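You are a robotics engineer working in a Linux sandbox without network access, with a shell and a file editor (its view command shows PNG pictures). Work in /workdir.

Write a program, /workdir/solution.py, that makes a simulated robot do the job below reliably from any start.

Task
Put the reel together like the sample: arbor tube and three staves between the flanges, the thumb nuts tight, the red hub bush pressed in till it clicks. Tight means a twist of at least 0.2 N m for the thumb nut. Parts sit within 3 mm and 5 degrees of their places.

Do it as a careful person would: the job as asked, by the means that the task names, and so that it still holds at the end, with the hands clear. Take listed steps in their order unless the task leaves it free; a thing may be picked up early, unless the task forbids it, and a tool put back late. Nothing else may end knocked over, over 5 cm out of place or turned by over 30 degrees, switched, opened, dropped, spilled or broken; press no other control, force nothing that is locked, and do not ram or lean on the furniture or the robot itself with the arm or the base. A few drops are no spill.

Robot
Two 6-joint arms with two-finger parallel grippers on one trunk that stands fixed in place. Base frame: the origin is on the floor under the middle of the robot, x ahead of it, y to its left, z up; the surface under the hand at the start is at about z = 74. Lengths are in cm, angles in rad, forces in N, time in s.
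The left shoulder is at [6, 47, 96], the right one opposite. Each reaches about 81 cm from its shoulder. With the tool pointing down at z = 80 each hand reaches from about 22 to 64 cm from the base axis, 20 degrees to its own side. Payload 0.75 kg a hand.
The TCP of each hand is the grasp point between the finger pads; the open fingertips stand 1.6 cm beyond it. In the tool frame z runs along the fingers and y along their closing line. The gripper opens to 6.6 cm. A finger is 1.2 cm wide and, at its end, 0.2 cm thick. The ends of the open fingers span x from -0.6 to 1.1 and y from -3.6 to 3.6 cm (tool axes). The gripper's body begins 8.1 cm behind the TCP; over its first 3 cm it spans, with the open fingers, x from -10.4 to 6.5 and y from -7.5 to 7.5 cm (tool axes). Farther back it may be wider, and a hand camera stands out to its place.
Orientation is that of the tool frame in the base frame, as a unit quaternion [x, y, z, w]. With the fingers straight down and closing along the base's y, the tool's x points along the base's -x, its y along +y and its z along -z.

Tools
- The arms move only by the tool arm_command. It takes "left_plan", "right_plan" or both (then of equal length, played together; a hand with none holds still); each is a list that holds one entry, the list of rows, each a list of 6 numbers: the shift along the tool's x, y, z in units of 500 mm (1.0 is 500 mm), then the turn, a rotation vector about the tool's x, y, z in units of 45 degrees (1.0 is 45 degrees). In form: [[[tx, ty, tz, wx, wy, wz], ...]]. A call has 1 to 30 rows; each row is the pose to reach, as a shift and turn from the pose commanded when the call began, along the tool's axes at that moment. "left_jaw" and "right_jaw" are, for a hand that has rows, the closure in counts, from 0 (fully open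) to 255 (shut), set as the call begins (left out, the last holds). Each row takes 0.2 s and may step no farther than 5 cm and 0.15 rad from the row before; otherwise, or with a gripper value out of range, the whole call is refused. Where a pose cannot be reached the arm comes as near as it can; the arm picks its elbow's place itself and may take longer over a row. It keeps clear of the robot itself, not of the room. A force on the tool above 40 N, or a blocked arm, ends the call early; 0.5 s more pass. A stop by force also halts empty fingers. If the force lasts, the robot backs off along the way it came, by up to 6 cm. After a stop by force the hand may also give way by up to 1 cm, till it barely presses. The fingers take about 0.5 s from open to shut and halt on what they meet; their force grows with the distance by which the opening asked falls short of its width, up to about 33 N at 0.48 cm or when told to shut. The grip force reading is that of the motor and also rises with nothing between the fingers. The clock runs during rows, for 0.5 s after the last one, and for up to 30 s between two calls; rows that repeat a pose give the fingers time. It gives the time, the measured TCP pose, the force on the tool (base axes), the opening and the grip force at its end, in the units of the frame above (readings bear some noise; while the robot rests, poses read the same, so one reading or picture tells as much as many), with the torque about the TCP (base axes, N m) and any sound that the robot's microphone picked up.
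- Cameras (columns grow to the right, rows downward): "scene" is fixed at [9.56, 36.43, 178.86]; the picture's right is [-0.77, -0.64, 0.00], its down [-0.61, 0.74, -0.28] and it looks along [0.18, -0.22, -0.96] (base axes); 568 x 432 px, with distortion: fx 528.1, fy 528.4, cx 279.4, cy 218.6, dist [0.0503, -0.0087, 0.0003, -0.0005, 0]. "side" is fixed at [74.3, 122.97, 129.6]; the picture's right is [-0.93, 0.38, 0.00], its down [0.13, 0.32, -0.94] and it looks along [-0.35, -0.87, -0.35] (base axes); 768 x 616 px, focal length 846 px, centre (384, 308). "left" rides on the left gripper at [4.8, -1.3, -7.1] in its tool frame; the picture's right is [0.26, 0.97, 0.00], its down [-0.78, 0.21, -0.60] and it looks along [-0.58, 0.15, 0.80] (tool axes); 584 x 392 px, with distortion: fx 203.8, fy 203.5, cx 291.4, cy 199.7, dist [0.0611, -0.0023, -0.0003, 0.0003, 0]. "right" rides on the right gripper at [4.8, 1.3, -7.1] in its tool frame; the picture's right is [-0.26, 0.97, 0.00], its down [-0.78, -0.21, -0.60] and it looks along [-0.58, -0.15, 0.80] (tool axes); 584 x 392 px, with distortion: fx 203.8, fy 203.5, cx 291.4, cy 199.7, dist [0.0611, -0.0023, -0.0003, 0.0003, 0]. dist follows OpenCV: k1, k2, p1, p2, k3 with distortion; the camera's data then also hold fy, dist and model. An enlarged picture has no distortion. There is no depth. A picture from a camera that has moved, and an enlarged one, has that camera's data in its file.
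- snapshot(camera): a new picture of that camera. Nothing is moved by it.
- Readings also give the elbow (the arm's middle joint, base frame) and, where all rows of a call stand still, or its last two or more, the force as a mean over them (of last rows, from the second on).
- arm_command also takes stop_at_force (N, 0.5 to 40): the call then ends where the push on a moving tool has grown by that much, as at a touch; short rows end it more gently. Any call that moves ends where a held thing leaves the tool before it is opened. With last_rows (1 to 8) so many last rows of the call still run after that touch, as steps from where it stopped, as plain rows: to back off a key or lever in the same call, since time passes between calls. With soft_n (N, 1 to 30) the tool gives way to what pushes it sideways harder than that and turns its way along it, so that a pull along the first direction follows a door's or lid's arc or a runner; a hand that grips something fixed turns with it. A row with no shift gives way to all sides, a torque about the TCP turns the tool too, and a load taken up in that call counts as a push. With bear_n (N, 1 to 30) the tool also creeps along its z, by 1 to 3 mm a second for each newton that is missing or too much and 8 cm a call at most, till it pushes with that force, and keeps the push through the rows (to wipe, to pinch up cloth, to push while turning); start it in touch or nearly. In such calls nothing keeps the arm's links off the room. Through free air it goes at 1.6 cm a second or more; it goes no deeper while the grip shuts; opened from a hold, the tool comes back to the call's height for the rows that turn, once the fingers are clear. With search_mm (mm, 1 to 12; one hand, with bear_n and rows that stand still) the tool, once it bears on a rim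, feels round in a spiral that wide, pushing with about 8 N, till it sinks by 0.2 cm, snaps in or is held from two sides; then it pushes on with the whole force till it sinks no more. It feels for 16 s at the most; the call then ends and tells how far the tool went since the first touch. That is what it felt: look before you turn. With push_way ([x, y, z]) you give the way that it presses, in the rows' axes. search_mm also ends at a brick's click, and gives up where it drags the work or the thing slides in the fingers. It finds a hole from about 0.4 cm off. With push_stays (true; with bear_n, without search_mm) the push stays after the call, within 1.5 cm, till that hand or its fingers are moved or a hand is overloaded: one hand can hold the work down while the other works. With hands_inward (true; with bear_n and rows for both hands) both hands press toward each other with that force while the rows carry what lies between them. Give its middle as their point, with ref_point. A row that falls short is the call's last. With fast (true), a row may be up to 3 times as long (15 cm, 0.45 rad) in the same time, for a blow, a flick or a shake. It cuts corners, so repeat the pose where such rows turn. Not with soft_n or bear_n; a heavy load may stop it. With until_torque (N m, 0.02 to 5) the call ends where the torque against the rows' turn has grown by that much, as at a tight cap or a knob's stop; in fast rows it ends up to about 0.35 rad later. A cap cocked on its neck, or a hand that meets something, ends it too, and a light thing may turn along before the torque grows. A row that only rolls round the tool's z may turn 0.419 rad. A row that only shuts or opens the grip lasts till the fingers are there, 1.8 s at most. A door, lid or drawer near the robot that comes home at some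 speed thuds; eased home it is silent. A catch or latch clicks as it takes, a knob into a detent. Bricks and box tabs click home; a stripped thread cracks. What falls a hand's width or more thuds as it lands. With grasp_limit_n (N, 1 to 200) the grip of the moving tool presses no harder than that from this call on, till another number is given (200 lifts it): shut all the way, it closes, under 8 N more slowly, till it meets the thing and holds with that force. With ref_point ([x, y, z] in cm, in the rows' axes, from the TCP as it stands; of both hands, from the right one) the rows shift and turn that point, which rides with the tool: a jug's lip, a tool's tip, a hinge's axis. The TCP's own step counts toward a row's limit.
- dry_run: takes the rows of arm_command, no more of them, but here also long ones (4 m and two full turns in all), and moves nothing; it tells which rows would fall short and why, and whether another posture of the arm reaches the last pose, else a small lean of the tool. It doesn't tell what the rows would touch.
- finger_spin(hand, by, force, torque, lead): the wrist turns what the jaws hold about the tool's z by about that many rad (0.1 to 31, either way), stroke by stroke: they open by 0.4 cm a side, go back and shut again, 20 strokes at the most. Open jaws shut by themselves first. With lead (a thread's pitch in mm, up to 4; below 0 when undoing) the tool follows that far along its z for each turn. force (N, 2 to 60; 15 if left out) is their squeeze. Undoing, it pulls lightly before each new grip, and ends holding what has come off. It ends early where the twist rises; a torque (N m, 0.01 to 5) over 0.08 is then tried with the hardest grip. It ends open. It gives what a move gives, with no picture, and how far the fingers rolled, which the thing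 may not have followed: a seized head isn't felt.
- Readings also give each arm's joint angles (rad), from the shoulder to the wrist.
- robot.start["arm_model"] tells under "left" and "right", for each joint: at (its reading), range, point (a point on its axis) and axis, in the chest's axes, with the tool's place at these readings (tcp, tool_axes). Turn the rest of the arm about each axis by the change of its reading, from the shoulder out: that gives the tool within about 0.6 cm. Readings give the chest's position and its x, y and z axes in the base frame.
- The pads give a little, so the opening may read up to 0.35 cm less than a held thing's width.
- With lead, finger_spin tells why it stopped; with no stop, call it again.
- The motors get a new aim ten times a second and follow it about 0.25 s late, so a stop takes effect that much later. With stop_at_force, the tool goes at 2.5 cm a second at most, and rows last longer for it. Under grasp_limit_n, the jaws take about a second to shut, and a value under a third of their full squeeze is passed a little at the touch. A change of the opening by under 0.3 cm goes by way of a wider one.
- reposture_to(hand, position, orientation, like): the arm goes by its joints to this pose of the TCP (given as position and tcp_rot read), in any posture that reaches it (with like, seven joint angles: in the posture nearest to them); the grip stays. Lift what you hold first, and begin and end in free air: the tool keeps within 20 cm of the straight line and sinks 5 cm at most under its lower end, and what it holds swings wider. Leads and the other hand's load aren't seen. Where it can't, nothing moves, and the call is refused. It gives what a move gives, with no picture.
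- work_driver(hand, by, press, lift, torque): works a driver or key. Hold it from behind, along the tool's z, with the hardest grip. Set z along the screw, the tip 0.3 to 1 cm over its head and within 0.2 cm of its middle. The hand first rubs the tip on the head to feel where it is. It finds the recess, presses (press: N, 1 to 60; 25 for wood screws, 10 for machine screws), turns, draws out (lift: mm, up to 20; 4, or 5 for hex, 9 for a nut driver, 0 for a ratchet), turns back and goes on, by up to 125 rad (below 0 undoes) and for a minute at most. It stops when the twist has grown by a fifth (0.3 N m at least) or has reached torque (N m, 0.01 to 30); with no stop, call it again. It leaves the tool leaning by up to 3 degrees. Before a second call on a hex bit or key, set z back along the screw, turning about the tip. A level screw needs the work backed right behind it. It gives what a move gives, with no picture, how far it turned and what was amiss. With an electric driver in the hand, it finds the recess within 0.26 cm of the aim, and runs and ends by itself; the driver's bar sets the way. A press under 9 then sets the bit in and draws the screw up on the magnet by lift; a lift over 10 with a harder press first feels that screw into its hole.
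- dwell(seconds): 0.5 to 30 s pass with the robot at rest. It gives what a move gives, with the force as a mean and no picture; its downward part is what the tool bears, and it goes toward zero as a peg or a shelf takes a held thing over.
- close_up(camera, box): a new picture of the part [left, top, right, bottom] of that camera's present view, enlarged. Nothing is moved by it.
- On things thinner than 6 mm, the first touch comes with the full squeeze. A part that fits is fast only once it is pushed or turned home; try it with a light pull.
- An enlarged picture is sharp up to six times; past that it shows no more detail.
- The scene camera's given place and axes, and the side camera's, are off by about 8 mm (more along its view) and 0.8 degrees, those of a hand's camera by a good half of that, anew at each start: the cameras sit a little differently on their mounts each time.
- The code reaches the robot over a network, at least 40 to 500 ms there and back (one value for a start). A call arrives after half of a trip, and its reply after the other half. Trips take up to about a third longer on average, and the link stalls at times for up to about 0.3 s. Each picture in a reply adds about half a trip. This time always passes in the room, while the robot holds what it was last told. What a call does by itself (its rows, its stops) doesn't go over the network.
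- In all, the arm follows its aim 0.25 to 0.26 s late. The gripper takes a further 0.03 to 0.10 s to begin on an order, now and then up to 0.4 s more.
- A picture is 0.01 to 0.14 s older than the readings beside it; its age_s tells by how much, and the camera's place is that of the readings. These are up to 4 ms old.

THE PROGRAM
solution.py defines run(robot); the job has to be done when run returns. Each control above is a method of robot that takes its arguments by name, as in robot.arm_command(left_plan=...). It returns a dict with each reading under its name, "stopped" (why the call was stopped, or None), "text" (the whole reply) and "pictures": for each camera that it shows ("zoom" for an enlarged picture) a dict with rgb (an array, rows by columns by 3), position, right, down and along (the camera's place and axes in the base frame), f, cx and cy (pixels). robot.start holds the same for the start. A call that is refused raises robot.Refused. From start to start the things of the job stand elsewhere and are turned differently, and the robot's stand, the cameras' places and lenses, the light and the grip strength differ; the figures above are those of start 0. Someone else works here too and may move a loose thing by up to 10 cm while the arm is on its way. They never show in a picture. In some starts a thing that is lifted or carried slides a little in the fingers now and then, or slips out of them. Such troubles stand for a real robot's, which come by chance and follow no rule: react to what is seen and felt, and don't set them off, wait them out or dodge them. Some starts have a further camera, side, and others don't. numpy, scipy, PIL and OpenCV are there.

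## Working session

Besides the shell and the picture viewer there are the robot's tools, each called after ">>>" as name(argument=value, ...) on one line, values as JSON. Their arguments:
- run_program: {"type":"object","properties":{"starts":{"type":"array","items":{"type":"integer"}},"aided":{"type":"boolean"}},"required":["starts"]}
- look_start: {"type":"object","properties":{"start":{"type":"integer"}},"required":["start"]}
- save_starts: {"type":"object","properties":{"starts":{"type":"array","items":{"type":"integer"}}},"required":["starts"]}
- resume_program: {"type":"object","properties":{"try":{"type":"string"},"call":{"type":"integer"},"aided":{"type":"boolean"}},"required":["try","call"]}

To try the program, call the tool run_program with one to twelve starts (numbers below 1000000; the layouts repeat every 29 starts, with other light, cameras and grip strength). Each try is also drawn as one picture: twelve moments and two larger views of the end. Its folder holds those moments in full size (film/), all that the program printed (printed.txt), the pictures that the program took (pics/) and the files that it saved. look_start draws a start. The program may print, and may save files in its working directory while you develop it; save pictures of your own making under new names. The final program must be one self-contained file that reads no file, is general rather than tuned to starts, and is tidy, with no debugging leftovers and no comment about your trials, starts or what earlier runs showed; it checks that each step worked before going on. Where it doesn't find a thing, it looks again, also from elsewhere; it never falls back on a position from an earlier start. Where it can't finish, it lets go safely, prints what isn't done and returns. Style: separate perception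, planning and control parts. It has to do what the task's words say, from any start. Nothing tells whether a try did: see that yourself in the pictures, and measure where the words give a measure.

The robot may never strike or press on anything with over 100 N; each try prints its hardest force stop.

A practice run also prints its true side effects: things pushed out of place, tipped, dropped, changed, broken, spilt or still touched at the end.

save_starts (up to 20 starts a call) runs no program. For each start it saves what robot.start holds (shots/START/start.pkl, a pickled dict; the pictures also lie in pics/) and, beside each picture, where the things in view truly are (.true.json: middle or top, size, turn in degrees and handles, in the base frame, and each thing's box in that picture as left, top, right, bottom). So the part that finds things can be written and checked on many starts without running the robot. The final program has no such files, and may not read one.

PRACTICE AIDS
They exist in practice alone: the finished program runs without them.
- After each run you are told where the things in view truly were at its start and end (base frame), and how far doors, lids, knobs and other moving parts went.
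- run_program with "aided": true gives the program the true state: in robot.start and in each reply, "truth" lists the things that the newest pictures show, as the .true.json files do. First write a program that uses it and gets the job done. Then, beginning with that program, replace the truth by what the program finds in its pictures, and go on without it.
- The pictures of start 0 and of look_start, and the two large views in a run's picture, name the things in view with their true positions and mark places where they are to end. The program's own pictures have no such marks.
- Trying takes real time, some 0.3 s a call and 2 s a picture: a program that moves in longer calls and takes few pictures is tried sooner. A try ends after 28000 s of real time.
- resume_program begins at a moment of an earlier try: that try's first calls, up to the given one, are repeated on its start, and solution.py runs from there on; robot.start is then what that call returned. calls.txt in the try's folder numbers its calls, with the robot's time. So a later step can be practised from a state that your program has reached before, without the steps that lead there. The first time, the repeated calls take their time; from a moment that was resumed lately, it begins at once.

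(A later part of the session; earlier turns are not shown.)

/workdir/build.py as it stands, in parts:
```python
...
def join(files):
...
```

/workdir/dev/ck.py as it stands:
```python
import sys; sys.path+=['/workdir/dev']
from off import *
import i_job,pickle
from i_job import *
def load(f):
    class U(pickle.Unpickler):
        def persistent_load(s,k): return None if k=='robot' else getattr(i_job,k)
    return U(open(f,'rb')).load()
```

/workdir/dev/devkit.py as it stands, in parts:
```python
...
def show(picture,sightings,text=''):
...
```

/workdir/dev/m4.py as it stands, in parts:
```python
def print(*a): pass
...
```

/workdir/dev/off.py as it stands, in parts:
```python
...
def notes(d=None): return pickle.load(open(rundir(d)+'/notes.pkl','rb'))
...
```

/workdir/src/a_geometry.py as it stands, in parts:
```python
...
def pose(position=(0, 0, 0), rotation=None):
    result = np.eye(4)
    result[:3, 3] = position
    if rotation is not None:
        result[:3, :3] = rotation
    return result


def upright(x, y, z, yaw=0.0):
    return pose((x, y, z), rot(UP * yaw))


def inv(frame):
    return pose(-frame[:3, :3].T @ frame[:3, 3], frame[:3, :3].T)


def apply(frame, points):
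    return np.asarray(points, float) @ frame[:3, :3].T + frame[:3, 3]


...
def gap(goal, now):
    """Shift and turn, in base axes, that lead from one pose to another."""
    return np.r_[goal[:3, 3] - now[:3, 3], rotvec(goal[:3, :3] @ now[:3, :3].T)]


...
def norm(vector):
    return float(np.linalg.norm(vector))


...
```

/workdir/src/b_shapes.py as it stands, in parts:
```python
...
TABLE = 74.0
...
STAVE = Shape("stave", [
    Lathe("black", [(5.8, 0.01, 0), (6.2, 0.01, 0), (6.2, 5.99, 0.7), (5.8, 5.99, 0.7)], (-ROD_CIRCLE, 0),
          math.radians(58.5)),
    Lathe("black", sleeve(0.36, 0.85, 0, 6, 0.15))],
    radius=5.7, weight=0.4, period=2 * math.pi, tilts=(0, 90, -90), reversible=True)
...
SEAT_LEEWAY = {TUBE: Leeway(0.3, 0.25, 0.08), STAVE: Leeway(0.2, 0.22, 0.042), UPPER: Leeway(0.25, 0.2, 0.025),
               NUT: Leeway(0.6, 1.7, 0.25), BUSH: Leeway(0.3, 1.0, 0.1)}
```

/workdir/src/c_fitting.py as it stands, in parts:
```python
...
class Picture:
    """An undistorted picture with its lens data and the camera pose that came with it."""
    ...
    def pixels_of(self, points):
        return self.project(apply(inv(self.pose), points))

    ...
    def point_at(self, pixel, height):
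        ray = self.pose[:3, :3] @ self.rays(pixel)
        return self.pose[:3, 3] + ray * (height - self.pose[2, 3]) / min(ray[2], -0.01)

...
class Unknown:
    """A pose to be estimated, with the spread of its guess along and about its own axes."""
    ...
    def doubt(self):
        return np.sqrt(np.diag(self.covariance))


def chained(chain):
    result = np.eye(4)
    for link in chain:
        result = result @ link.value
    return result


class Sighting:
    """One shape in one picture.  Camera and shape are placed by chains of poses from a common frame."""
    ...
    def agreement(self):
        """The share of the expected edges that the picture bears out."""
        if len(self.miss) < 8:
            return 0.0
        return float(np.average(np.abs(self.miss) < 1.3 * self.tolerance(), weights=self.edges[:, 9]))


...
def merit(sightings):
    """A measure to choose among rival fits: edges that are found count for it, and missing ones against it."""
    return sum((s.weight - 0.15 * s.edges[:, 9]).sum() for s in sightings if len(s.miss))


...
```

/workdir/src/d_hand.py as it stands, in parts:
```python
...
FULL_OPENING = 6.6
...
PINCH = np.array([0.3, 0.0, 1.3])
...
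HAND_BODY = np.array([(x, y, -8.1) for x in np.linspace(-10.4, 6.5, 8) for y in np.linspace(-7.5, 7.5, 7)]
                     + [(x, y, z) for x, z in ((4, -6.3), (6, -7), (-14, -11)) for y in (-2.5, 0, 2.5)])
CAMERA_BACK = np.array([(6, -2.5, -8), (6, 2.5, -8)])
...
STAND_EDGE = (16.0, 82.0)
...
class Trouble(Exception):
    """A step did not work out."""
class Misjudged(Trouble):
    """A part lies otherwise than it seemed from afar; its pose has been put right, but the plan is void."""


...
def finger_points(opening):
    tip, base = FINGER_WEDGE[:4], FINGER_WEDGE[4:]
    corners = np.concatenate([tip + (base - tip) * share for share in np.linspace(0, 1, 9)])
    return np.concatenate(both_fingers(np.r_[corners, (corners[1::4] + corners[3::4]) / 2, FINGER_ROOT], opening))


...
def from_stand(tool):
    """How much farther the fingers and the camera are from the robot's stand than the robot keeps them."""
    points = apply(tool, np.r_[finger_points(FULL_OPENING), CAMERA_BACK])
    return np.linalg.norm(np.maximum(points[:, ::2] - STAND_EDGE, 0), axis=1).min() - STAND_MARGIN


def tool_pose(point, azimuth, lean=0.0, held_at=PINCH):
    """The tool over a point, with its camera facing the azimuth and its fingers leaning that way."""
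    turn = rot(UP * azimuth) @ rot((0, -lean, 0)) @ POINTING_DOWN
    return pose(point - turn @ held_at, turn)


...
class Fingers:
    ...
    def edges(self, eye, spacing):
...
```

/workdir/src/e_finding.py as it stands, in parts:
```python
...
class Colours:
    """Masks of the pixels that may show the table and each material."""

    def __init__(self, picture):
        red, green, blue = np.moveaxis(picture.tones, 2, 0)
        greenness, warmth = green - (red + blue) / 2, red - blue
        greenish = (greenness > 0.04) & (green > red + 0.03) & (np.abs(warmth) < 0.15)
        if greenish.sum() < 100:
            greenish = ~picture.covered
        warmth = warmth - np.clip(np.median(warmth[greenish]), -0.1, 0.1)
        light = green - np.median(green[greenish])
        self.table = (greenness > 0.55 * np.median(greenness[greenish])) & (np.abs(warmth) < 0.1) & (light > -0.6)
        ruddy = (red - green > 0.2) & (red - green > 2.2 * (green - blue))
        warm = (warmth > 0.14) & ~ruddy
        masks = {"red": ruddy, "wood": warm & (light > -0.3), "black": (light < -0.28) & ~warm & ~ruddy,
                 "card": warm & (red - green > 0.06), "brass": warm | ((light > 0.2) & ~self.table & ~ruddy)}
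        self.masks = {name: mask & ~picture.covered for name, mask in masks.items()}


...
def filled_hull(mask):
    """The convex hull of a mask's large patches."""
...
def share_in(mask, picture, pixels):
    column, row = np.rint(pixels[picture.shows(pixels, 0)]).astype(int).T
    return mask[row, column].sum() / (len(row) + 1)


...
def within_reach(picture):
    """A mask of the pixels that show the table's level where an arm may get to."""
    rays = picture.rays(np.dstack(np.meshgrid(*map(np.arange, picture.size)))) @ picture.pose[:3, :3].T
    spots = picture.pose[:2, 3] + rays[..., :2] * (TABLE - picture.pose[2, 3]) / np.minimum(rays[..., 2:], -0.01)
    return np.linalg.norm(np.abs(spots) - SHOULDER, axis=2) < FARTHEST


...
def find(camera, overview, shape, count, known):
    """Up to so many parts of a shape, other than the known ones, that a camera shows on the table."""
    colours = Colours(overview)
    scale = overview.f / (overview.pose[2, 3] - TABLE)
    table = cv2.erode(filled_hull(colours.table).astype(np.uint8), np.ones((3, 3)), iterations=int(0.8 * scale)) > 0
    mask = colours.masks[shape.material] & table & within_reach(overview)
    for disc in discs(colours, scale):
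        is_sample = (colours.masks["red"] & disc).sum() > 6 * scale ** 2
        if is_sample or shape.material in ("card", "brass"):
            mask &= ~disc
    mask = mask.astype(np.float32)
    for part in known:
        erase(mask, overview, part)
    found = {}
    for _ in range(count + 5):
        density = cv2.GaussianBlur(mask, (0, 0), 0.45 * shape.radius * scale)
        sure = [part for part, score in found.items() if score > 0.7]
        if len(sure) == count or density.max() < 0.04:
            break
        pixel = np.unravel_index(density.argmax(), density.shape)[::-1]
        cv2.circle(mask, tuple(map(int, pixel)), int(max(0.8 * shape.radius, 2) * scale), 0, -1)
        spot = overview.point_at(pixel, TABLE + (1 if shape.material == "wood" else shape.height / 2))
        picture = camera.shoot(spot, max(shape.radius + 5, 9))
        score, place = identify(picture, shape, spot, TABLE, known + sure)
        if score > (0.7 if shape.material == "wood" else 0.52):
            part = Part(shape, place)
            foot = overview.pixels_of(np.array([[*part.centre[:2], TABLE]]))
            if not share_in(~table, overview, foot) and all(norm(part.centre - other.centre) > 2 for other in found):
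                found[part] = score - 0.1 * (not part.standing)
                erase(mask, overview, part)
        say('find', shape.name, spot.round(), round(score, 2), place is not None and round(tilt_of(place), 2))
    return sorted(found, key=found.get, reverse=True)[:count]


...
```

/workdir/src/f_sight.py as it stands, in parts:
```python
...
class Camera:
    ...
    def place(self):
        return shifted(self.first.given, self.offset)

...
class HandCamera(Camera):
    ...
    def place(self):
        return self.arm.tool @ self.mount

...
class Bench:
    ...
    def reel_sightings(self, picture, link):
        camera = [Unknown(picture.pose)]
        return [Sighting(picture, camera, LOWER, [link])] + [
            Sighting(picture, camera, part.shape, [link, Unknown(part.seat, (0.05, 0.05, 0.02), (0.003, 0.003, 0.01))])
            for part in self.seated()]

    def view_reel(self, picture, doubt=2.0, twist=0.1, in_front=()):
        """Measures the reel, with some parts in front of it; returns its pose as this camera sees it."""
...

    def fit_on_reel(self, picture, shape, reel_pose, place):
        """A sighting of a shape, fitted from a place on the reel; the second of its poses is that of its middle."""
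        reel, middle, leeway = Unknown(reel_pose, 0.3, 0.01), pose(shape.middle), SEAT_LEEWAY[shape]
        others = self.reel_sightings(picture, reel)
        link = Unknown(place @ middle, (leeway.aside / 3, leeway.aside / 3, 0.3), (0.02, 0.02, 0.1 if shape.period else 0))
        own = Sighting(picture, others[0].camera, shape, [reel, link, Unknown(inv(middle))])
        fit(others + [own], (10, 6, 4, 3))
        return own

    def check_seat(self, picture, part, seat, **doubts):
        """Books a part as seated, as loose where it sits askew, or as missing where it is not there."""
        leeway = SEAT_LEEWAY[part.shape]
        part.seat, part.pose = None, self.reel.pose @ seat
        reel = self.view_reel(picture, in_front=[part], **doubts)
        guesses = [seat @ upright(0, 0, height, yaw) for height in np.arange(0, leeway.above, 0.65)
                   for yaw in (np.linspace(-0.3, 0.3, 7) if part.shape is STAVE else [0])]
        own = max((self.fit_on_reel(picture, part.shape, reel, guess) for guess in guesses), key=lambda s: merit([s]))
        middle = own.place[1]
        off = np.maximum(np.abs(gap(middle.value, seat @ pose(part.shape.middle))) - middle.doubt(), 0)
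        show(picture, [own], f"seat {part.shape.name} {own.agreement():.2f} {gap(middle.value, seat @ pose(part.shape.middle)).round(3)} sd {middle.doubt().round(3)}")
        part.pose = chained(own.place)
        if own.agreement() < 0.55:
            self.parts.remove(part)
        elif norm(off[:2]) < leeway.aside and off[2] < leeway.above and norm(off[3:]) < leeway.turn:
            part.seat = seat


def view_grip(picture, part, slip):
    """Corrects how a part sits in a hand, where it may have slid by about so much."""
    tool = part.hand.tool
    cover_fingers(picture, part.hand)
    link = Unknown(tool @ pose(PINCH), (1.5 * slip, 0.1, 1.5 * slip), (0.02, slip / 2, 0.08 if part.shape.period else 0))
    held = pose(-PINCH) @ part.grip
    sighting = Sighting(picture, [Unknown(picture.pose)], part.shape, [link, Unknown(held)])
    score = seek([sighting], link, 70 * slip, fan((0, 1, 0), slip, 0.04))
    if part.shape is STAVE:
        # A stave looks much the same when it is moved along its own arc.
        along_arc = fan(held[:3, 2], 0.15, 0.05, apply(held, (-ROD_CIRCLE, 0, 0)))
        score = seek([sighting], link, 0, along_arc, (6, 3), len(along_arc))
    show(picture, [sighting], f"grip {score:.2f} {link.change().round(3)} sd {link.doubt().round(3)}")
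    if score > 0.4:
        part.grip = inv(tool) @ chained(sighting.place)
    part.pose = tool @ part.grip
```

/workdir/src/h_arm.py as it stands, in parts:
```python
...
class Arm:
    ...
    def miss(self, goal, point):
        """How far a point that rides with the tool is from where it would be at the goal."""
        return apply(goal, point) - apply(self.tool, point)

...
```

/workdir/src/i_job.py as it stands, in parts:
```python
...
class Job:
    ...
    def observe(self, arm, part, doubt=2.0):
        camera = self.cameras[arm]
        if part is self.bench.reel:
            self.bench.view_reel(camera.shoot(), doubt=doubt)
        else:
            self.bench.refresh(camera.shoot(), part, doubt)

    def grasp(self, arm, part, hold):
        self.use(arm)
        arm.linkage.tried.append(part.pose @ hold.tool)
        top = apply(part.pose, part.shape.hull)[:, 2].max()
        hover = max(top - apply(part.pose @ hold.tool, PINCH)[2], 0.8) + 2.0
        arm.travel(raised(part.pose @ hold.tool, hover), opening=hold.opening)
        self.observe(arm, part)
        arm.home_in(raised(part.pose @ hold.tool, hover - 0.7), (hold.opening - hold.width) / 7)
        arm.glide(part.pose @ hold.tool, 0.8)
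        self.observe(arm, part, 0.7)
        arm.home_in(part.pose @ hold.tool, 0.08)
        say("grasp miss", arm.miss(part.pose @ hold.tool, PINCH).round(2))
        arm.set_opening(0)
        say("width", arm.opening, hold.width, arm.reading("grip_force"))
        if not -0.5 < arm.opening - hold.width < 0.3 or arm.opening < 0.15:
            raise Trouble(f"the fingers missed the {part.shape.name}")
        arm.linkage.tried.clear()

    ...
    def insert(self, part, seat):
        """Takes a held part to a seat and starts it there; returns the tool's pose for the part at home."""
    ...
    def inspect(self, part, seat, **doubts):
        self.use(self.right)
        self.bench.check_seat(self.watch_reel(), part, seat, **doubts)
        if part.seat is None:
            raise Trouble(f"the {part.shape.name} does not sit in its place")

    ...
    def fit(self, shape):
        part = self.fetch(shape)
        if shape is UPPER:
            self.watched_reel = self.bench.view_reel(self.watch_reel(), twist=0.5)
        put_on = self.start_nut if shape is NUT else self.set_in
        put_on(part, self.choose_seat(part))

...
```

View /workdir/view/a.png

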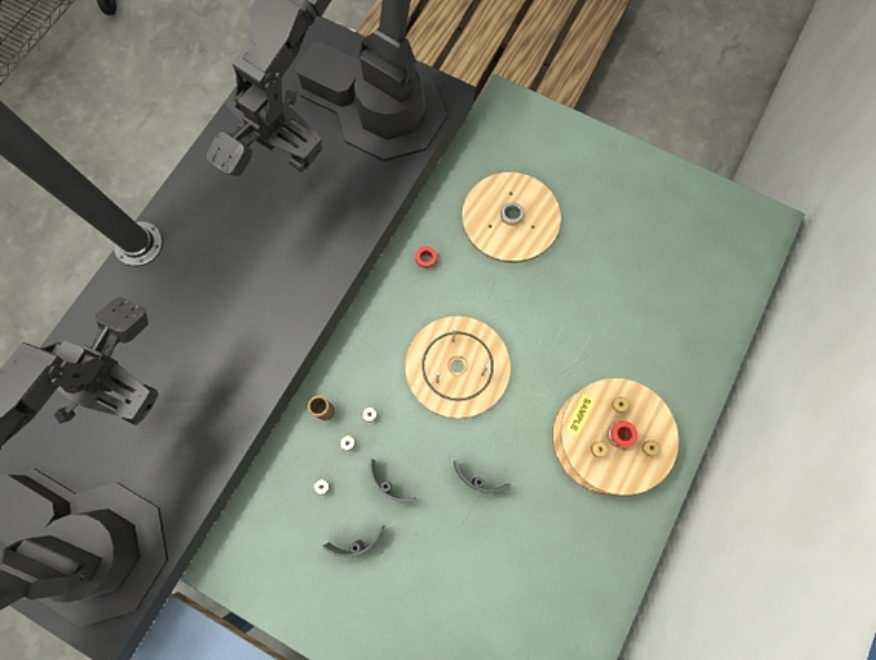

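```bash
cd /workdir && cat > dev/over.py <<'E'
import sys; sys.path+=['/workdir/dev','/workdir/src','/workdir']
from ck import *
import json,re
def overviews(pat='0[23]*'):
    for run in sorted(glob.glob('/workdir/runs/'+pat)):
        for f in sorted(glob.glob(run+'/pics/00[1-9]_zoom.png'))[:1]:
            d=json.load(open(f[:-3]+'json')); d['rgb']=cv2.imread(f)[...,::-1]
            yield run.split('/')[-1],d
E
cat > /tmp/t.py <<'E'
import sys; sys.path+=['/workdir/dev']
from over import *
for run,d in overviews('032_start116'): print({k:v for k,v in d.items() if k!='rgb'})
E
python /tmp/t.py; ls runs/032_start116 | grep -v "^v\|^ck"; ls runs/032_start116/pics | head -12; ls shots | tr '\n' ' '
```

```text
{'position': [47.13, -12.82, 179.97], 'right': [0.8788, 0.4772, 0.0], 'down': [0.4598, -0.8467, -0.2678], 'along': [-0.1278, 0.2353, -0.9635], 'f': 376.0, 'cx': 279.3, 'cy': 219.5, 'age_s': 0.028}
calls.txt
film
film.png
log.txt
notes.pkl
pics
printed.txt
solution.py
000_left.json
000_left.png
000_right.json
000_right.png
000_scene.json
000_scene.png
000_side.json
000_side.png
008_zoom.json
008_zoom.png
009_zoom.json
009_zoom.png
0 1 10 11 12 13 14 15 16 17 18 19 2 20 21 22 23 24 25 26 27 28 3 4 5 6 7 8 9 
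```

```bash
cd /workdir && sed -i "s/00\[1-9\]_zoom/*_zoom/" dev/over.py && cat >> dev/over.py <<'E'
def true_things(run):
    n=int(run.split('start')[1])%29; T={}
    for f in glob.glob('/workdir/shots/%d/pics/*.true.json'%n):
        j=json.load(open(f)); j=j if isinstance(j,list) else j.get('things',j)
        for t in j: T[(t['name'],tuple(t['centre']))]=t
    return list(T.values())
E
cat > /tmp/t.py <<'E'
import sys; sys.path+=['/workdir/dev']
from over import *
seen=set(); ims=[]
for run,d in overviews('0[23]*'):
    if d['position'][2]<150 or run.split('start')[1] in seen: continue
    seen.add(run.split('start')[1]); p=Picture(d); c=Colours(p); scale=p.f/(p.pose[2,3]-TABLE)
    table=cv2.erode(filled_hull(c.table).astype(np.uint8),np.ones((3,3)),iterations=int(.8*scale))>0
    r,g,b=np.moveaxis(p.tones,2,0); gn=g-(r+b)/2; G=np.median(gn[c.table]); res=[]
    T=[np.array(t['centre']) for t in true_things(run) if 'stave' in t['name']]
    for lim in (9,.75,.55):
        mask=(c.masks['black']&table&within_reach(p)&(gn<lim*G)).astype(np.float32); s=''
        for t in true_things(run):
            if 'stave' not in t['name'] and 'nut' not in t['name']: cv2.circle(mask,tuple(p.pixels_of(np.array([*t['centre'][:2],75 if 'flange' in t['name'] else t['centre'][2]])).astype(int).tolist()),int(scale*(11 if 'flange' in t['name'] else 4)),0,-1)
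        for _ in range(6):
            den=cv2.GaussianBlur(mask,(0,0),.45*STAVE.radius*scale); px=np.unravel_index(den.argmax(),den.shape)[::-1]; spot=p.point_at(px,77)
            ok=min(norm(spot-t) for t in T)<5
            cv2.circle(mask,tuple(map(int,px)),int((6 if ok else 4.5)*scale),0,-1); s+=('S' if ok else '.')+'%02d '%(den.max()*100)
        res.append(s)
    print(run[4:].ljust(9),round(float(G),2),' | '.join(res))
E
python /tmp/t.py
```

```text
start0    0.09 S55 S50 S50 .09 .08 .04  | S49 S42 S42 .01 .00 .00  | S42 S33 S30 .01 .00 .00 
start1    0.07 S53 S45 S44 .02 .02 .01  | S48 S40 S39 .00 .00 .00  | S27 S23 S21 .00 .00 .00 
start2    0.12 S32 S32 S29 S05 .03 S03  | S26 S23 S23 .00 .00 .00  | S14 S13 S12 .00 .00 .00 
start3    0.08 S35 S30 S29 S02 S01 .01  | S27 S27 S26 S01 S00 .00  | S21 S18 S17 .00 .00 S00 
start4    0.08 S42 S41 S31 .06 .02 .02  | S28 S21 S21 .01 .00 S00  | S16 S14 S13 .00 .00 .00 
start5    0.09 S44 S33 S28 .01 S01 .00  | S24 S22 S22 S02 .00 .00  | S15 S13 S13 .00 .00 S00 
start10   0.09 S45 S41 S28 .02 .01 .00  | S33 S30 S22 S01 .00 .00  | S19 S18 S15 .00 .00 .00 
start11   0.08 S46 S37 S36 .01 .01 .01  | S42 S32 S32 .00 .00 .00  | S37 S27 S23 .00 .00 .00 
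start12   0.09 S47 S42 S36 .05 S04 .04  | S39 S35 S30 .00 .00 S00  | S20 S19 S19 .00 .00 .00 
start13   0.08 S52 S46 S36 .07 .02 .01  | S51 S43 S33 .04 .00 .00  | S39 S35 S23 S00 S00 .00 
start14   0.1 S39 S37 S31 .04 .03 .02  | S25 S22 S19 .00 .00 .00  | S17 S16 S13 .00 .00 .00 
start15   0.09 S46 S32 S32 S03 S01 .01  | S42 S32 S28 S00 S00 .00  | S23 S20 S19 S00 .00 .00 
start16   0.1 S42 S40 S30 S10 S04 .02  | S24 S24 S21 .01 .00 .00  | S14 S12 S12 .00 .00 .00 
start17   0.08 S57 S48 S48 .32 .30 .29  | S45 S37 S27 S00 .00 .00  | S34 S18 S15 .00 .00 .00 
start19   0.08 S53 S49 S39 .06 .04 .03  | S39 S32 S26 .00 .00 .00  | S19 S18 S16 .00 .00 .00 
start7    0.09 S55 S42 S29 .04 S02 S02  | S40 S30 S20 .00 .00 .00  | S17 S16 S13 .00 .00 .00 
start8    0.07 S50 S43 S40 .04 .04 .03  | S34 S27 S27 .01 .00 .00  | S19 S18 S16 .00 .00 .00 
start9    0.09 S54 S52 S46 S07 .05 .04  | S33 S31 S25 .00 .00 .00  | S20 S16 S16 .00 .00 .00 
start18   0.09 S58 S50 S38 .04 .03 S02  | S43 S32 S21 S02 .01 .00  | S20 S17 S16 .00 S00 .00 
start20   0.1 S38 S34 S24 S03 .03 .01  | S23 S20 S17 .00 .00 .00  | S13 S12 S11 .00 .00 .00 
start21   0.09 S48 S33 S30 .03 .03 .02  | S24 S21 S20 S00 .00 .00  | S14 S14 S14 .00 .00 .00 
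start22   0.09 S55 S50 S48 .06 S02 .01  | S50 S47 S46 S00 .00 .00  | S36 S34 S31 S00 .00 .00 
start23   0.1 S43 S42 S39 .01 S00 S00  | S40 S38 S32 .00 .00 .00  | S28 S27 S24 .00 .00 .00 
start24   0.08 S43 S37 S34 .02 .02 S01  | S29 S26 S20 .00 .00 .00  | S17 S16 S12 S00 .00 .00 
start25   0.1 S54 S49 S43 .08 .05 .04  | S45 S35 S23 .01 S00 .00  | S24 S20 S16 S00 .00 .00 
start26   0.08 S41 S38 S36 .34 .30 .27  | S28 S28 S26 .08 .04 .03  | S18 S17 S15 .00 .00 .00 
start27   0.08 S39 S33 S30 .01 .00 S00  | S34 S29 S26 S00 S00 .00  | S21 S19 S19 .00 .00 .00 
start28   0.08 S54 S44 S41 .06 .06 .05  | S35 S32 S28 .01 .00 .00  | S18 S17 S15 .00 .00 .00 
start116  0.1 S37 .36 .34 .34 .33 .33  | S24 S23 S20 .00 .00 .00  | S15 S14 S11 .00 .00 .00 
start117  0.08 S55 S51 S44 .04 .04 .04  | S41 S32 S30 .01 S00 .00  | S21 S18 S17 .00 .00 .00 
start118  0.08 S32 S30 S29 S03 .01 .01  | S23 S22 S20 .00 .00 .00  | S16 S16 S13 .00 .00 .00 
start119  0.1 S36 S29 S27 S01 .01 .01  | S26 S24 S23 .00 .00 .00  | S18 S15 S13 .00 .00 .00 
start120  0.09 S51 S50 S42 .04 .04 .03  | S35 S29 S20 S00 .00 .00  | S16 S14 S13 .00 .00 .00 
start121  0.11 S39 S31 S30 .01 S00 .00  | S28 S27 S27 .00 .00 .00  | S15 S15 S14 .00 .00 .00 
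start122  0.11 S41 S38 S34 .01 .01 S00  | S34 S31 S26 .01 S00 .00  | S21 S17 S15 .00 .00 .00 
start124  0.08 S51 S49 S46 .04 .03 .03  | S37 S36 S35 .01 .00 .00  | S19 S19 S17 S00 S00 .00 
start125  0.09 S52 S47 S42 S07 .04 .03  | S31 S27 S25 .01 .00 .00  | S17 S17 S16 .00 .00 .00 
start128  0.12 S39 S38 S36 .02 .00 .00  | S36 S28 S26 .00 .00 .00  | S18 S18 S15 .00 .00 .00 
start129  0.1 S47 S44 S34 .13 .06 .03  | S28 S24 S16 .01 S00 S00  | S16 S14 S10 .00 S00 S00 
start132  0.07 S52 S52 S45 .06 .04 .04  | S38 S36 S30 .00 .00 .00  | S19 S18 S18 S00 S00 .00 
```

```bash
cd /workdir && cat > /tmp/e.py <<'E'
import sys; sys.path.insert(0,'/workdir'); from sub import *
sub('src/e_finding.py','''        self.table = (greenness > 0.55 * np.median(greenness[greenish])) & (np.abs(warmth) < 0.1) & (light > -0.6)
''','''        usual = np.median(greenness[greenish])
        self.table = (greenness > 0.55 * usual) & (np.abs(warmth) < 0.1) & (light > -0.6)
        self.shadow = (greenness > 0.7 * usual) & (np.abs(warmth) < 0.14) & (light < -0.28)
''')
sub('src/e_finding.py','may show the table and each material','may show the table, shadows on it and each material')
sub('src/e_finding.py','& table & within_reach(overview)','& table & ~colours.shadow & within_reach(overview)')
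sub('src/e_finding.py','> 6 * scale ** 2','> 4 * scale ** 2')
sub('src/e_finding.py','''    found = {}
''','''    found, least = {}, 0.7 if shape.material == "wood" else 0.52
''')
sub('src/e_finding.py','in found.items() if score > 0.7]','in found.items() if score > least + 0.17]')
sub('src/e_finding.py','if score > (0.7 if shape.material == "wood" else 0.52):','if score > least:')
sub('src/e_finding.py','if not share_in(~table, overview, foot) and','if share_in(table, overview, foot) and')
cut('src/f_sight.py','    def fit_on_reel','def view_grip','''    def fit_on_reel(self, picture, shape, reel_pose, place):
        """Sightings of the reel and, last, of a shape fitted from a place on it."""
        reel, middle, leeway = Unknown(reel_pose, 0.3, 0.01), pose(shape.middle), SEAT_LEEWAY[shape]
        sightings = self.reel_sightings(picture, reel)
        link = Unknown(place @ middle, (leeway.aside / 3, leeway.aside / 3, 0.3), (0.02, 0.02, 0.1 if shape.period else 0))
        sightings.append(Sighting(picture, sightings[0].camera, shape, [reel, link, Unknown(inv(middle))]))
        fit(sightings, (10, 6, 4, 3))
        return sightings

    def check_seat(self, picture, part, seat, **doubts):
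        """Books a part as seated, as loose where it sits askew, or as missing where it is not there."""
        leeway = SEAT_LEEWAY[part.shape]
        part.seat, part.pose = None, self.reel.pose @ seat
        reel = self.view_reel(picture, in_front=[part], **doubts)
        guesses = [seat @ upright(0, 0, height, yaw) for height in np.arange(0, leeway.above, 0.65)
                   for yaw in (np.linspace(-0.3, 0.3, 7) if part.shape is STAVE else [0])]
        with_it = max((self.fit_on_reel(picture, part.shape, reel, guess) for guess in guesses), key=merit)
        without = self.reel_sightings(picture, Unknown(reel))
        fit(without, (3,))
        own = with_it[-1]
        _, middle, _ = own.place
        off = np.maximum(np.abs(gap(middle.value, seat @ pose(part.shape.middle))) - middle.doubt(), 0)
        show(picture, [own], f"seat {part.shape.name} {own.agreement():.2f} {gap(middle.value, seat @ pose(part.shape.middle)).round(3)} sd {middle.doubt().round(3)} gain {(merit(with_it) - merit(without)) / (own.edges[:, 9].sum() + 1e-6):.2f}")
        part.pose = self.reel.pose @ chained(own.place[1:])
        if own.agreement() < 0.55 or merit(with_it) - merit(without) < 0.1 * own.edges[:, 9].sum():
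            self.parts.remove(part)
        elif norm(off[:2]) < leeway.aside and off[2] < leeway.above and norm(off[3:]) < leeway.turn:
            part.seat = seat


''')
sub('src/i_job.py','''        if part.seat is None:
            raise Trouble(f"the {part.shape.name} does not sit in its place")''','''        if part not in self.bench.parts:
            raise Trouble(f"the {part.shape.name} is not on the reel")
        if part.seat is None:
            raise Misjudged(f"the {part.shape.name} sits askew")''')
sub('src/d_hand.py','A part lies otherwise than it seemed from afar; its pose has been put right, but the plan is void.','A part lies otherwise than was thought; its pose has been put right, but the plan is void.')
sub('src/i_job.py','''        self.observe(arm, part, 0.7)
''','''        if norm(arm.miss(part.pose @ hold.tool, PINCH)) > 1.5:
            raise Trouble(f"the hand does not get to the {part.shape.name}")
        self.observe(arm, part, 0.7)
''')
E
python /tmp/e.py; sed -n '1,58p' src/d_hand.py; python - <<'E'
import sys; sys.path+=['/workdir/dev','/workdir/src','/workdir']
from off import *
N=notes('032_start132')
for kind,n,k in N:
    if kind=='send' and n in(484,485,490,494,500,513,528,536,557): T=k['read']; print(n,T[:3,3].round(1),T[:3,2].round(2),T[:3,0].round(2),k['q'].round(2),round(from_stand(T),1), k['command'][:3,3].round(1))
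E
grep -h "robot's body" runs/03[012]*/log.txt | wc -l; grep -c "robot's body" runs/03[012]*/log.txt | grep -v ":0"
```

```text
from c_fitting import *
# ======================================================================
# Model of the arms and hands
# ======================================================================

JOINTS = [0, 1, 3, 4, 5, 6]
FULL_OPENING = 6.6
REACH_MARGIN = 1.3
SHOULDER = (6.0, 47.0)
FARTHEST = 88.0
POINTING_DOWN = np.diag([-1.0, 1.0, -1.0])
PINCH = np.array([0.3, 0.0, 1.3])
TIPS = np.array([0.0, 0.0, 1.58])

# One finger in the tool frame, with y counted from its pad.
FINGER_OUTLINE = np.array([(1.23, 1.1, -0.5), (0.81, 0.156, 1.62), (0.825, 0, 1.575), (-0.16, 0, 1.55), (-2.19, 0.57, -4)])
FINGER_WEDGE = np.array([(0.82, 0, 1.58), (0.82, 0.16, 1.58), (-0.17, 0, 1.58), (-0.17, 0.16, 1.58),
                         (2, 0.6, -4.5), (2, 2.85, -4.5), (-2.4, 0.6, -4.5), (-2.4, 2.85, -4.5)])
FINGER_ROOT = np.array([(x, y, z) for y in (0.55, 2.95) for x, z in
                        ((1.6, -3), (2.35, -3.9), (2.75, -4.4), (2.85, -5), (2.5, -6.4), (-2.4, -4.5), (-3.4, -7.3), (-3, -9.5))])
HAND_BODY = np.array([(x, y, -8.1) for x in np.linspace(-10.4, 6.5, 8) for y in np.linspace(-7.5, 7.5, 7)]
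                     + [(x, y, z) for x, z in ((4, -6.3), (6, -7), (-14, -11)) for y in (-2.5, 0, 2.5)])
CAMERA_BACK = np.array([(6, -2.5, -8), (6, 2.5, -8)])
# The upper front edge of the robot's stand, in x and z.
STAND_EDGE = (16.0, 82.0)
STAND_MARGIN = 2.6


class Trouble(Exception):
    """A step did not work out."""


class Misjudged(Trouble):
    """A part lies otherwise than was thought; its pose has been put right, but the plan is void."""


def both_fingers(points, opening):
    return [(points + [0, opening / 2, 0]) * [1, side, 1] for side in (1, -1)]


@functools.cache
def finger_points(opening):
    tip, base = FINGER_WEDGE[:4], FINGER_WEDGE[4:]
    corners = np.concatenate([tip + (base - tip) * share for share in np.linspace(0, 1, 9)])
    return np.concatenate(both_fingers(np.r_[corners, (corners[1::4] + corners[3::4]) / 2, FINGER_ROOT], opening))


def hand_points(opening):
    """Points on the outside of the hand, in the tool frame."""
    return np.r_[finger_points(opening), HAND_BODY]


def from_stand(tool):
    """How much farther the fingers and the camera are from the robot's stand than the robot keeps them."""
    points = apply(tool, np.r_[finger_points(FULL_OPENING), CAMERA_BACK])
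    return np.linalg.norm(np.maximum(points[:, ::2] - STAND_EDGE, 0), axis=1).min() - STAND_MARGIN


484 [ 30.6 -21.6  81.8] [ 0.51  0.29 -0.81] [0.69 0.41 0.59] [ 0.94  0.16  2.51 -2.02  0.27 -0.78] 3.9 [ 30.8 -21.8  79. ]
485 [ 30.6 -21.6  81.9] [ 0.51  0.3  -0.81] [0.69 0.41 0.59] [ 0.93  0.16  2.51 -2.03  0.26 -0.77] 3.9 [ 30.8 -21.3  79.5]
490 [ 30.5 -21.6  81.5] [ 0.5   0.29 -0.81] [0.7  0.41 0.58] [ 0.93  0.17  2.51 -2.05  0.26 -0.74] 3.7 [ 31.1 -21.2  78.7]
494 [ 30.6 -21.5  81.5] [ 0.51  0.29 -0.81] [0.7  0.42 0.58] [ 0.93  0.17  2.51 -2.03  0.26 -0.78] 3.8 [ 31.1 -21.1  78.7]
500 [ 31.  -21.2  81.8] [ 0.52  0.31 -0.8 ] [0.68 0.41 0.6 ] [ 0.93  0.17  2.5  -2.11  0.28 -0.7 ] 4.0 [ 31.1 -21.2  76. ]
513 [ 31.2 -20.9  81.7] [ 0.53  0.32 -0.79] [0.66 0.43 0.61] [ 0.93  0.19  2.5  -2.17  0.29 -0.66] 4.0 [ 31.1 -20.9  76. ]
528 [ 30.8 -21.8  81.7] [ 0.51  0.29 -0.81] [0.69 0.41 0.59] [ 0.93  0.16  2.51 -2.03  0.27 -0.77] 4.0 [ 30.9 -21.8  78.8]
536 [ 31.  -21.2  81.5] [ 0.51  0.3  -0.81] [0.69 0.41 0.59] [ 0.93  0.18  2.49 -2.06  0.27 -0.75] 4.1 [ 31.1 -20.9  78.7]
557 [ 31.1 -20.6  81.7] [ 0.52  0.31 -0.8 ] [0.67 0.44 0.61] [ 0.95  0.19  2.49 -2.08  0.28 -0.75] 3.9 [ 30.9 -21.2  75.9]
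27
runs/031_start21/log.txt:1
runs/032_start132/log.txt:26
```

```bash
cd /workdir && cat > /tmp/e.py <<'E'
import sys; sys.path.insert(0,'/workdir'); from sub import *
cut('src/d_hand.py','def from_stand','def tool_pose','''def from_stand(tool):
    """How much farther the hand is from the robot's stand than the robot keeps it."""
    def distance(points):
        return np.linalg.norm(np.maximum(apply(tool, points)[:, ::2] - STAND_EDGE, 0), axis=1).min()

    return min(distance(np.r_[finger_points(FULL_OPENING), CAMERA_BACK]) - 2.6, distance(HAND_BODY) - 0.7)


''')
sub('src/d_hand.py','STAND_MARGIN = 2.6\n','')
E
python /tmp/e.py; sed -n '/^class Fingers/,$p' src/d_hand.py; cat src/a_geometry.py | sed -n '40,101p'; ls dev
```

```text
class Fingers:
    """The outline of both fingers as their own camera sees it."""

    middle = np.zeros(3)

    def __init__(self, opening):
        self.outlines = both_fingers(FINGER_OUTLINE, opening)

    def edges(self, eye, spacing):
        rows = []
        for outline in self.outlines:
            for start, end in zip(outline, outline[1:]):
                away = unit(np.cross(end - start, start - eye))
                away *= np.sign(away @ (start - outline.mean(0)))
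                count = int(norm(np.cross(end - start, unit(start - eye))) / spacing)
                rows += [np.r_[start + (end - start) * (k + 0.5) / count, unit(end - start), away, 1, 1, 0, BLACK, 0]
                         for k in range(count)]
        return np.array(rows)

    def hides(self, eye, points):
        return np.zeros(len(points), bool)


class Linkage:
    """Kinematics of one arm: the model that the robot gives, with offsets of its joints and its base."""

    def __init__(self, model, chest):
        self.at, self.limits = np.array(model["at"])[JOINTS], np.array(model["range"])[JOINTS]
        self.points = apply(chest, np.array(model["point"])[JOINTS])
        self.axes = unit(np.array(model["axis"])[JOINTS] @ chest[:3, :3].T)
        self.tool = chest @ pose(model["tcp"], squared_up(np.array(model["tool_axes"]).T))
        self.offsets, self.base = np.zeros(6), np.zeros(3)
        self.tried = []
        self.shoulder = self.points[1]
        self.stretch = norm(self.points[2] - self.points[1]) + norm(self.points[4] - self.points[2])
        self.hand_length = norm(self.tool[:3, 3] - self.points[4])

    def frames(self, joints):
        """The tool's pose, and a point on and the direction of each joint's axis."""
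        turn, shift = np.eye(3), self.base
        points, axes = np.empty((6, 3)), np.empty((6, 3))
        for i, angle in enumerate(joints + self.offsets - self.at):
            points[i], axes[i] = turn @ self.points[i] + shift, turn @ self.axes[i]
            turn = turn @ rot(self.axes[i] * angle)
            shift = points[i] - turn @ self.points[i]
        return pose(shift, turn) @ self.tool, points, axes

    def forward(self, joints):
        return self.frames(joints)[0]

    def jacobian(self, joints, point=(0, 0, 0)):
        tool, points, axes = self.frames(joints)
        return tool, np.r_[np.cross(axes, apply(tool, point) - points).T, axes.T]

    def to_wrist(self, tool):
        return tool[:3, 3] - self.hand_length * tool[:3, 2] - self.shoulder - self.base

    def slack(self, tool):
        """How much farther the wrist could well be from the shoulder."""
        return self.stretch - REACH_MARGIN - norm(self.to_wrist(tool))

    def drawn_in(self, tool):
        """The pose, moved level toward the shoulder as far as is needed to reach it."""
        wrist = self.to_wrist(tool)
        allowed = math.sqrt((self.stretch - REACH_MARGIN + 0.4) ** 2 - wrist[2] ** 2)
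        return shifted(tool, -heading(bearing(wrist)) * max(norm(wrist[:2]) - allowed, 0))

    def rough_posture(self, tool):
        wrist = self.to_wrist(tool)
        waist = bearing(wrist)
        elbow = 2 * math.acos(min(norm(wrist) / self.stretch, 1)) + 0.2
        shoulder = math.atan2(norm(wrist[:2]), wrist[2]) - elbow / 2
        joints = np.array([np.sign(self.axes[0, 2]) * waist, shoulder, elbow, 0, 0, 0])
        straight, _, axes = self.frames(joints)
        senses = np.sign(np.diag(axes[3:] @ straight[:3, [2, 1, 2]]))
        (_, _, x), (_, _, y), (u, v, z) = straight[:3, :3].T @ tool[:3, :3]
        bend = senses[1]
        joints[3:] = senses * (bearing((bend * x, bend * y)), bend * math.atan2(math.hypot(x, y), z), bearing((-bend * u, bend * v)))
        return joints

    def inverse(self, goal, seed=None):
        joints = self.rough_posture(goal) if seed is None else seed.copy()
        for _ in range(40):
            tool, jacobian = self.jacobian(joints)
            step = np.linalg.solve(jacobian.T @ jacobian + 1e-6 * np.eye(6), jacobian.T @ gap(goal, tool))
            joints += step * min(1, 0.3 / max(np.abs(step).max(), 1e-9))
            if np.abs(step).max() < 1e-3:
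                if self.allows(joints, 0.03):
                    return joints
                break
        raise Trouble("a pose is out of reach")

    def allows(self, joints, margin):
        return bool(np.all((joints > self.limits[:, 0] + margin) & (joints < self.limits[:, 1] - margin)))

    def reaches(self, tool):
        """Tells whether a pose can be taken with room to spare."""
        if self.slack(tool) < 0:
            return False
        try:
            joints = self.inverse(tool)
        except Trouble:
            return False
        folded = norm(self.to_wrist(tool)) < 36 and abs(joints[5]) > 1.9
        read = shifted(self.forward(joints - self.offsets), -self.base)
        return self.allows(joints, 0.2) and joints[4] > 0.35 and not folded and from_stand(read) > 0

    def burden(self, joints):
        """Rough torques on the joints in N m: from the arm's own weight, and from 1 N at the tool."""
        tool, points, axes = self.frames(joints)
        places = np.array([(points[1] + points[2]) / 2, points[2], points[3], points[4], points[5], tool[:3, 3]])
        levers = ((places[None] - points[:, None]) * np.cross(axes, UP)[:, None]).sum(2) / 100
        carried = np.arange(5) >= np.array([0, 0, 2, 4, 4, 5])[:, None]
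        return (levers[:, :5] * carried) @ [4, 6, 4, 2, 7], levers[:, 5]
def upright(x, y, z, yaw=0.0):
    return pose((x, y, z), rot(UP * yaw))


def inv(frame):
    return pose(-frame[:3, :3].T @ frame[:3, 3], frame[:3, :3].T)


def apply(frame, points):
    return np.asarray(points, float) @ frame[:3, :3].T + frame[:3, 3]


def shifted(frame, shift):
    return pose(frame[:3, 3] + shift, frame[:3, :3])


def raised(frame, height):
    return shifted(frame, UP * height)


def gap(goal, now):
    """Shift and turn, in base axes, that lead from one pose to another."""
    return np.r_[goal[:3, 3] - now[:3, 3], rotvec(goal[:3, :3] @ now[:3, :3].T)]


def between(start, end, share):
    step = gap(end, start) * share
    return pose(start[:3, 3] + step[:3], rot(step[3:]) @ start[:3, :3])


def squared_up(matrix):
    left, _, right = np.linalg.svd(matrix)
    return left @ right


def norm(vector):
    return float(np.linalg.norm(vector))


def unit(vectors):
    vectors = np.asarray(vectors, float)
    return vectors / np.maximum(np.linalg.norm(vectors, axis=-1, keepdims=True), 1e-12)


def wrap(angle, period=2 * math.pi):
    return (angle + period / 2) % period - period / 2


def heading(angle):
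    return np.array([math.cos(angle), math.sin(angle), 0.0])


def bearing(vector):
    return math.atan2(vector[1], vector[0])


def yaw_of(frame):
    return bearing(frame[:3, 0])


def tilt_of(frame):
    return math.acos(np.clip(frame[2, 2], -1, 1))
an1.py
an2.py
an4.py
an5.py
an6.py
an7.py
an8.py
an9.py
cam1.py
cam2.py
ck.py
col1.py
col2.py
det1.py
devkit.py
exp1.py
exp2.py
exp3.py
exp4.py
exp5.py
exp_base.py
fin0.py
fin1.py
fin2.py
flip.py
geo1.py
kin0.py
logs.py
m1.py
m2.py
m3.py
m4.py
mm.py
off.py
old_arm.py
over.py
reach.py
reg.py
t1.py
t2.py
viz.py
```

```bash
cd /workdir && ./L runs/032_start116 | sed -n '/^\[86[0-9]\]/,$p' | cut -c1-130 | grep -v " reel 0"; grep -h TWISTS runs/032*/log.txt | cut -c1-80; cat dev/plan*.py | head -40
```

```text
[860] grasp miss [ 0. -0.03 -0.02]
[861] width 4.07 4.3 29.0
[864] v215 grip 0.84 [ 0.05 0.039 0.139 -0. -0.043 0. ]
[866] v217 grip 0.84 [-0.009 0.007 -0. -0.002 0.011 0. ]
[872] over [ 0.03 -0.12 -0.36]
[873] down [-0.01 0.03 1.01] [0.4, -2.9, 0.3]
[874] v219 grip 0.85 [ 0.024 -0.018 -0.075 0.004 0.035 -0. ]
[874] seen hub bush [ 0.12 0.02 -0.9 ] [0.029 0.022 0.008]
[875] home [-0.1 0.08 0.01] [-0.7, 1.3, 2.8]
[876] EXTRA arm_command {'heard': 'snap'}
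[877] EXTRA arm_command {'heard': 'pop'}
[881] v222 seat hub bush 0.69 [ 0.061 0.011 0.195 -0.002 0.003 0. ]
[882] CHECKPOINT 1 False
[884] centre [ 0.3 -0.05 -2.3 ]
[887] EXTRA arm_command {'heard': 'snap'}
[888] press 8 [27.44 -3. 84.77] [-1.1, -1.4, 3.9] 3.09
[893] v225 seat hub bush 0.88 [ 0.052 0.02 0.088 -0.003 0.007 -0. ]
[894] RESULT []
[804] TWISTS [0.27, 0.12, 0.21, 0.29, 0.39, 0.29, 0.31, 0.29, 0.32] 2.3
[824] TWISTS [0.24, 0.3, 0.46, 0.53] 2.29
[847] TWISTS [0.17, 0.2, 0.36, 0.45] 2.26
[566] TWISTS [0.18, 0.26, 0.35, 0.49] 2.29
[589] TWISTS [0.31, 0.43, 0.56] 2.32
[608] TWISTS [0.13, 0.25, 0.33, 0.45] 2.28
[607] TWISTS [0.21, 0.3, 0.34, 0.28, 0.26, 0.16, 0.14, 0.36, 0.49] 2.31
[632] TWISTS [0.18, 0.25, 0.34, 0.49] 2.32
[652] TWISTS [0.32, 0.41, 0.38] 2.46
[573] TWISTS [0.12, 0.32, 0.38, 0.42] 2.45
[594] TWISTS [0.31, 0.38, 0.46] 2.45
[616] TWISTS [0.26, 0.19, 0.33, 0.42, 0.47] 2.45
[595] TWISTS [0.13, 0.23, 0.2, 0.29, 0.37, 0.49] 2.32
[623] TWISTS [0.27, 0.36, 0.22, 0.16, 0.32, 0.36, 0.44] 2.22
[648] TWISTS [0.11, 0.13, 0.21, 0.33, 0.35, 0.36, 0.11, 0.17, 0.2] 2.3
[545] TWISTS [0.32, 0.17, 0.27, 0.4, 0.46] 2.45
[568] TWISTS [0.24, 0.3, 0.43, 0.4] 2.47
[590] TWISTS [0.27, 0.3, 0.43, 0.5] 2.43
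[557] TWISTS [0.28, 0.37, 0.46] 2.34
[579] TWISTS [0.2, 0.33, 0.35, 0.38, 0.4] 2.45
[603] TWISTS [0.14, 0.24, 0.33, 0.37, 0.46] 2.44
[700] TWISTS [0.26, 0.4, 0.45] 2.31
[722] TWISTS [0.23, 0.35, 0.39, 0.51] 2.25
[744] TWISTS [0.22, 0.33, 0.46] 2.31cat: 'dev/plan*.py': No such file or directory
```

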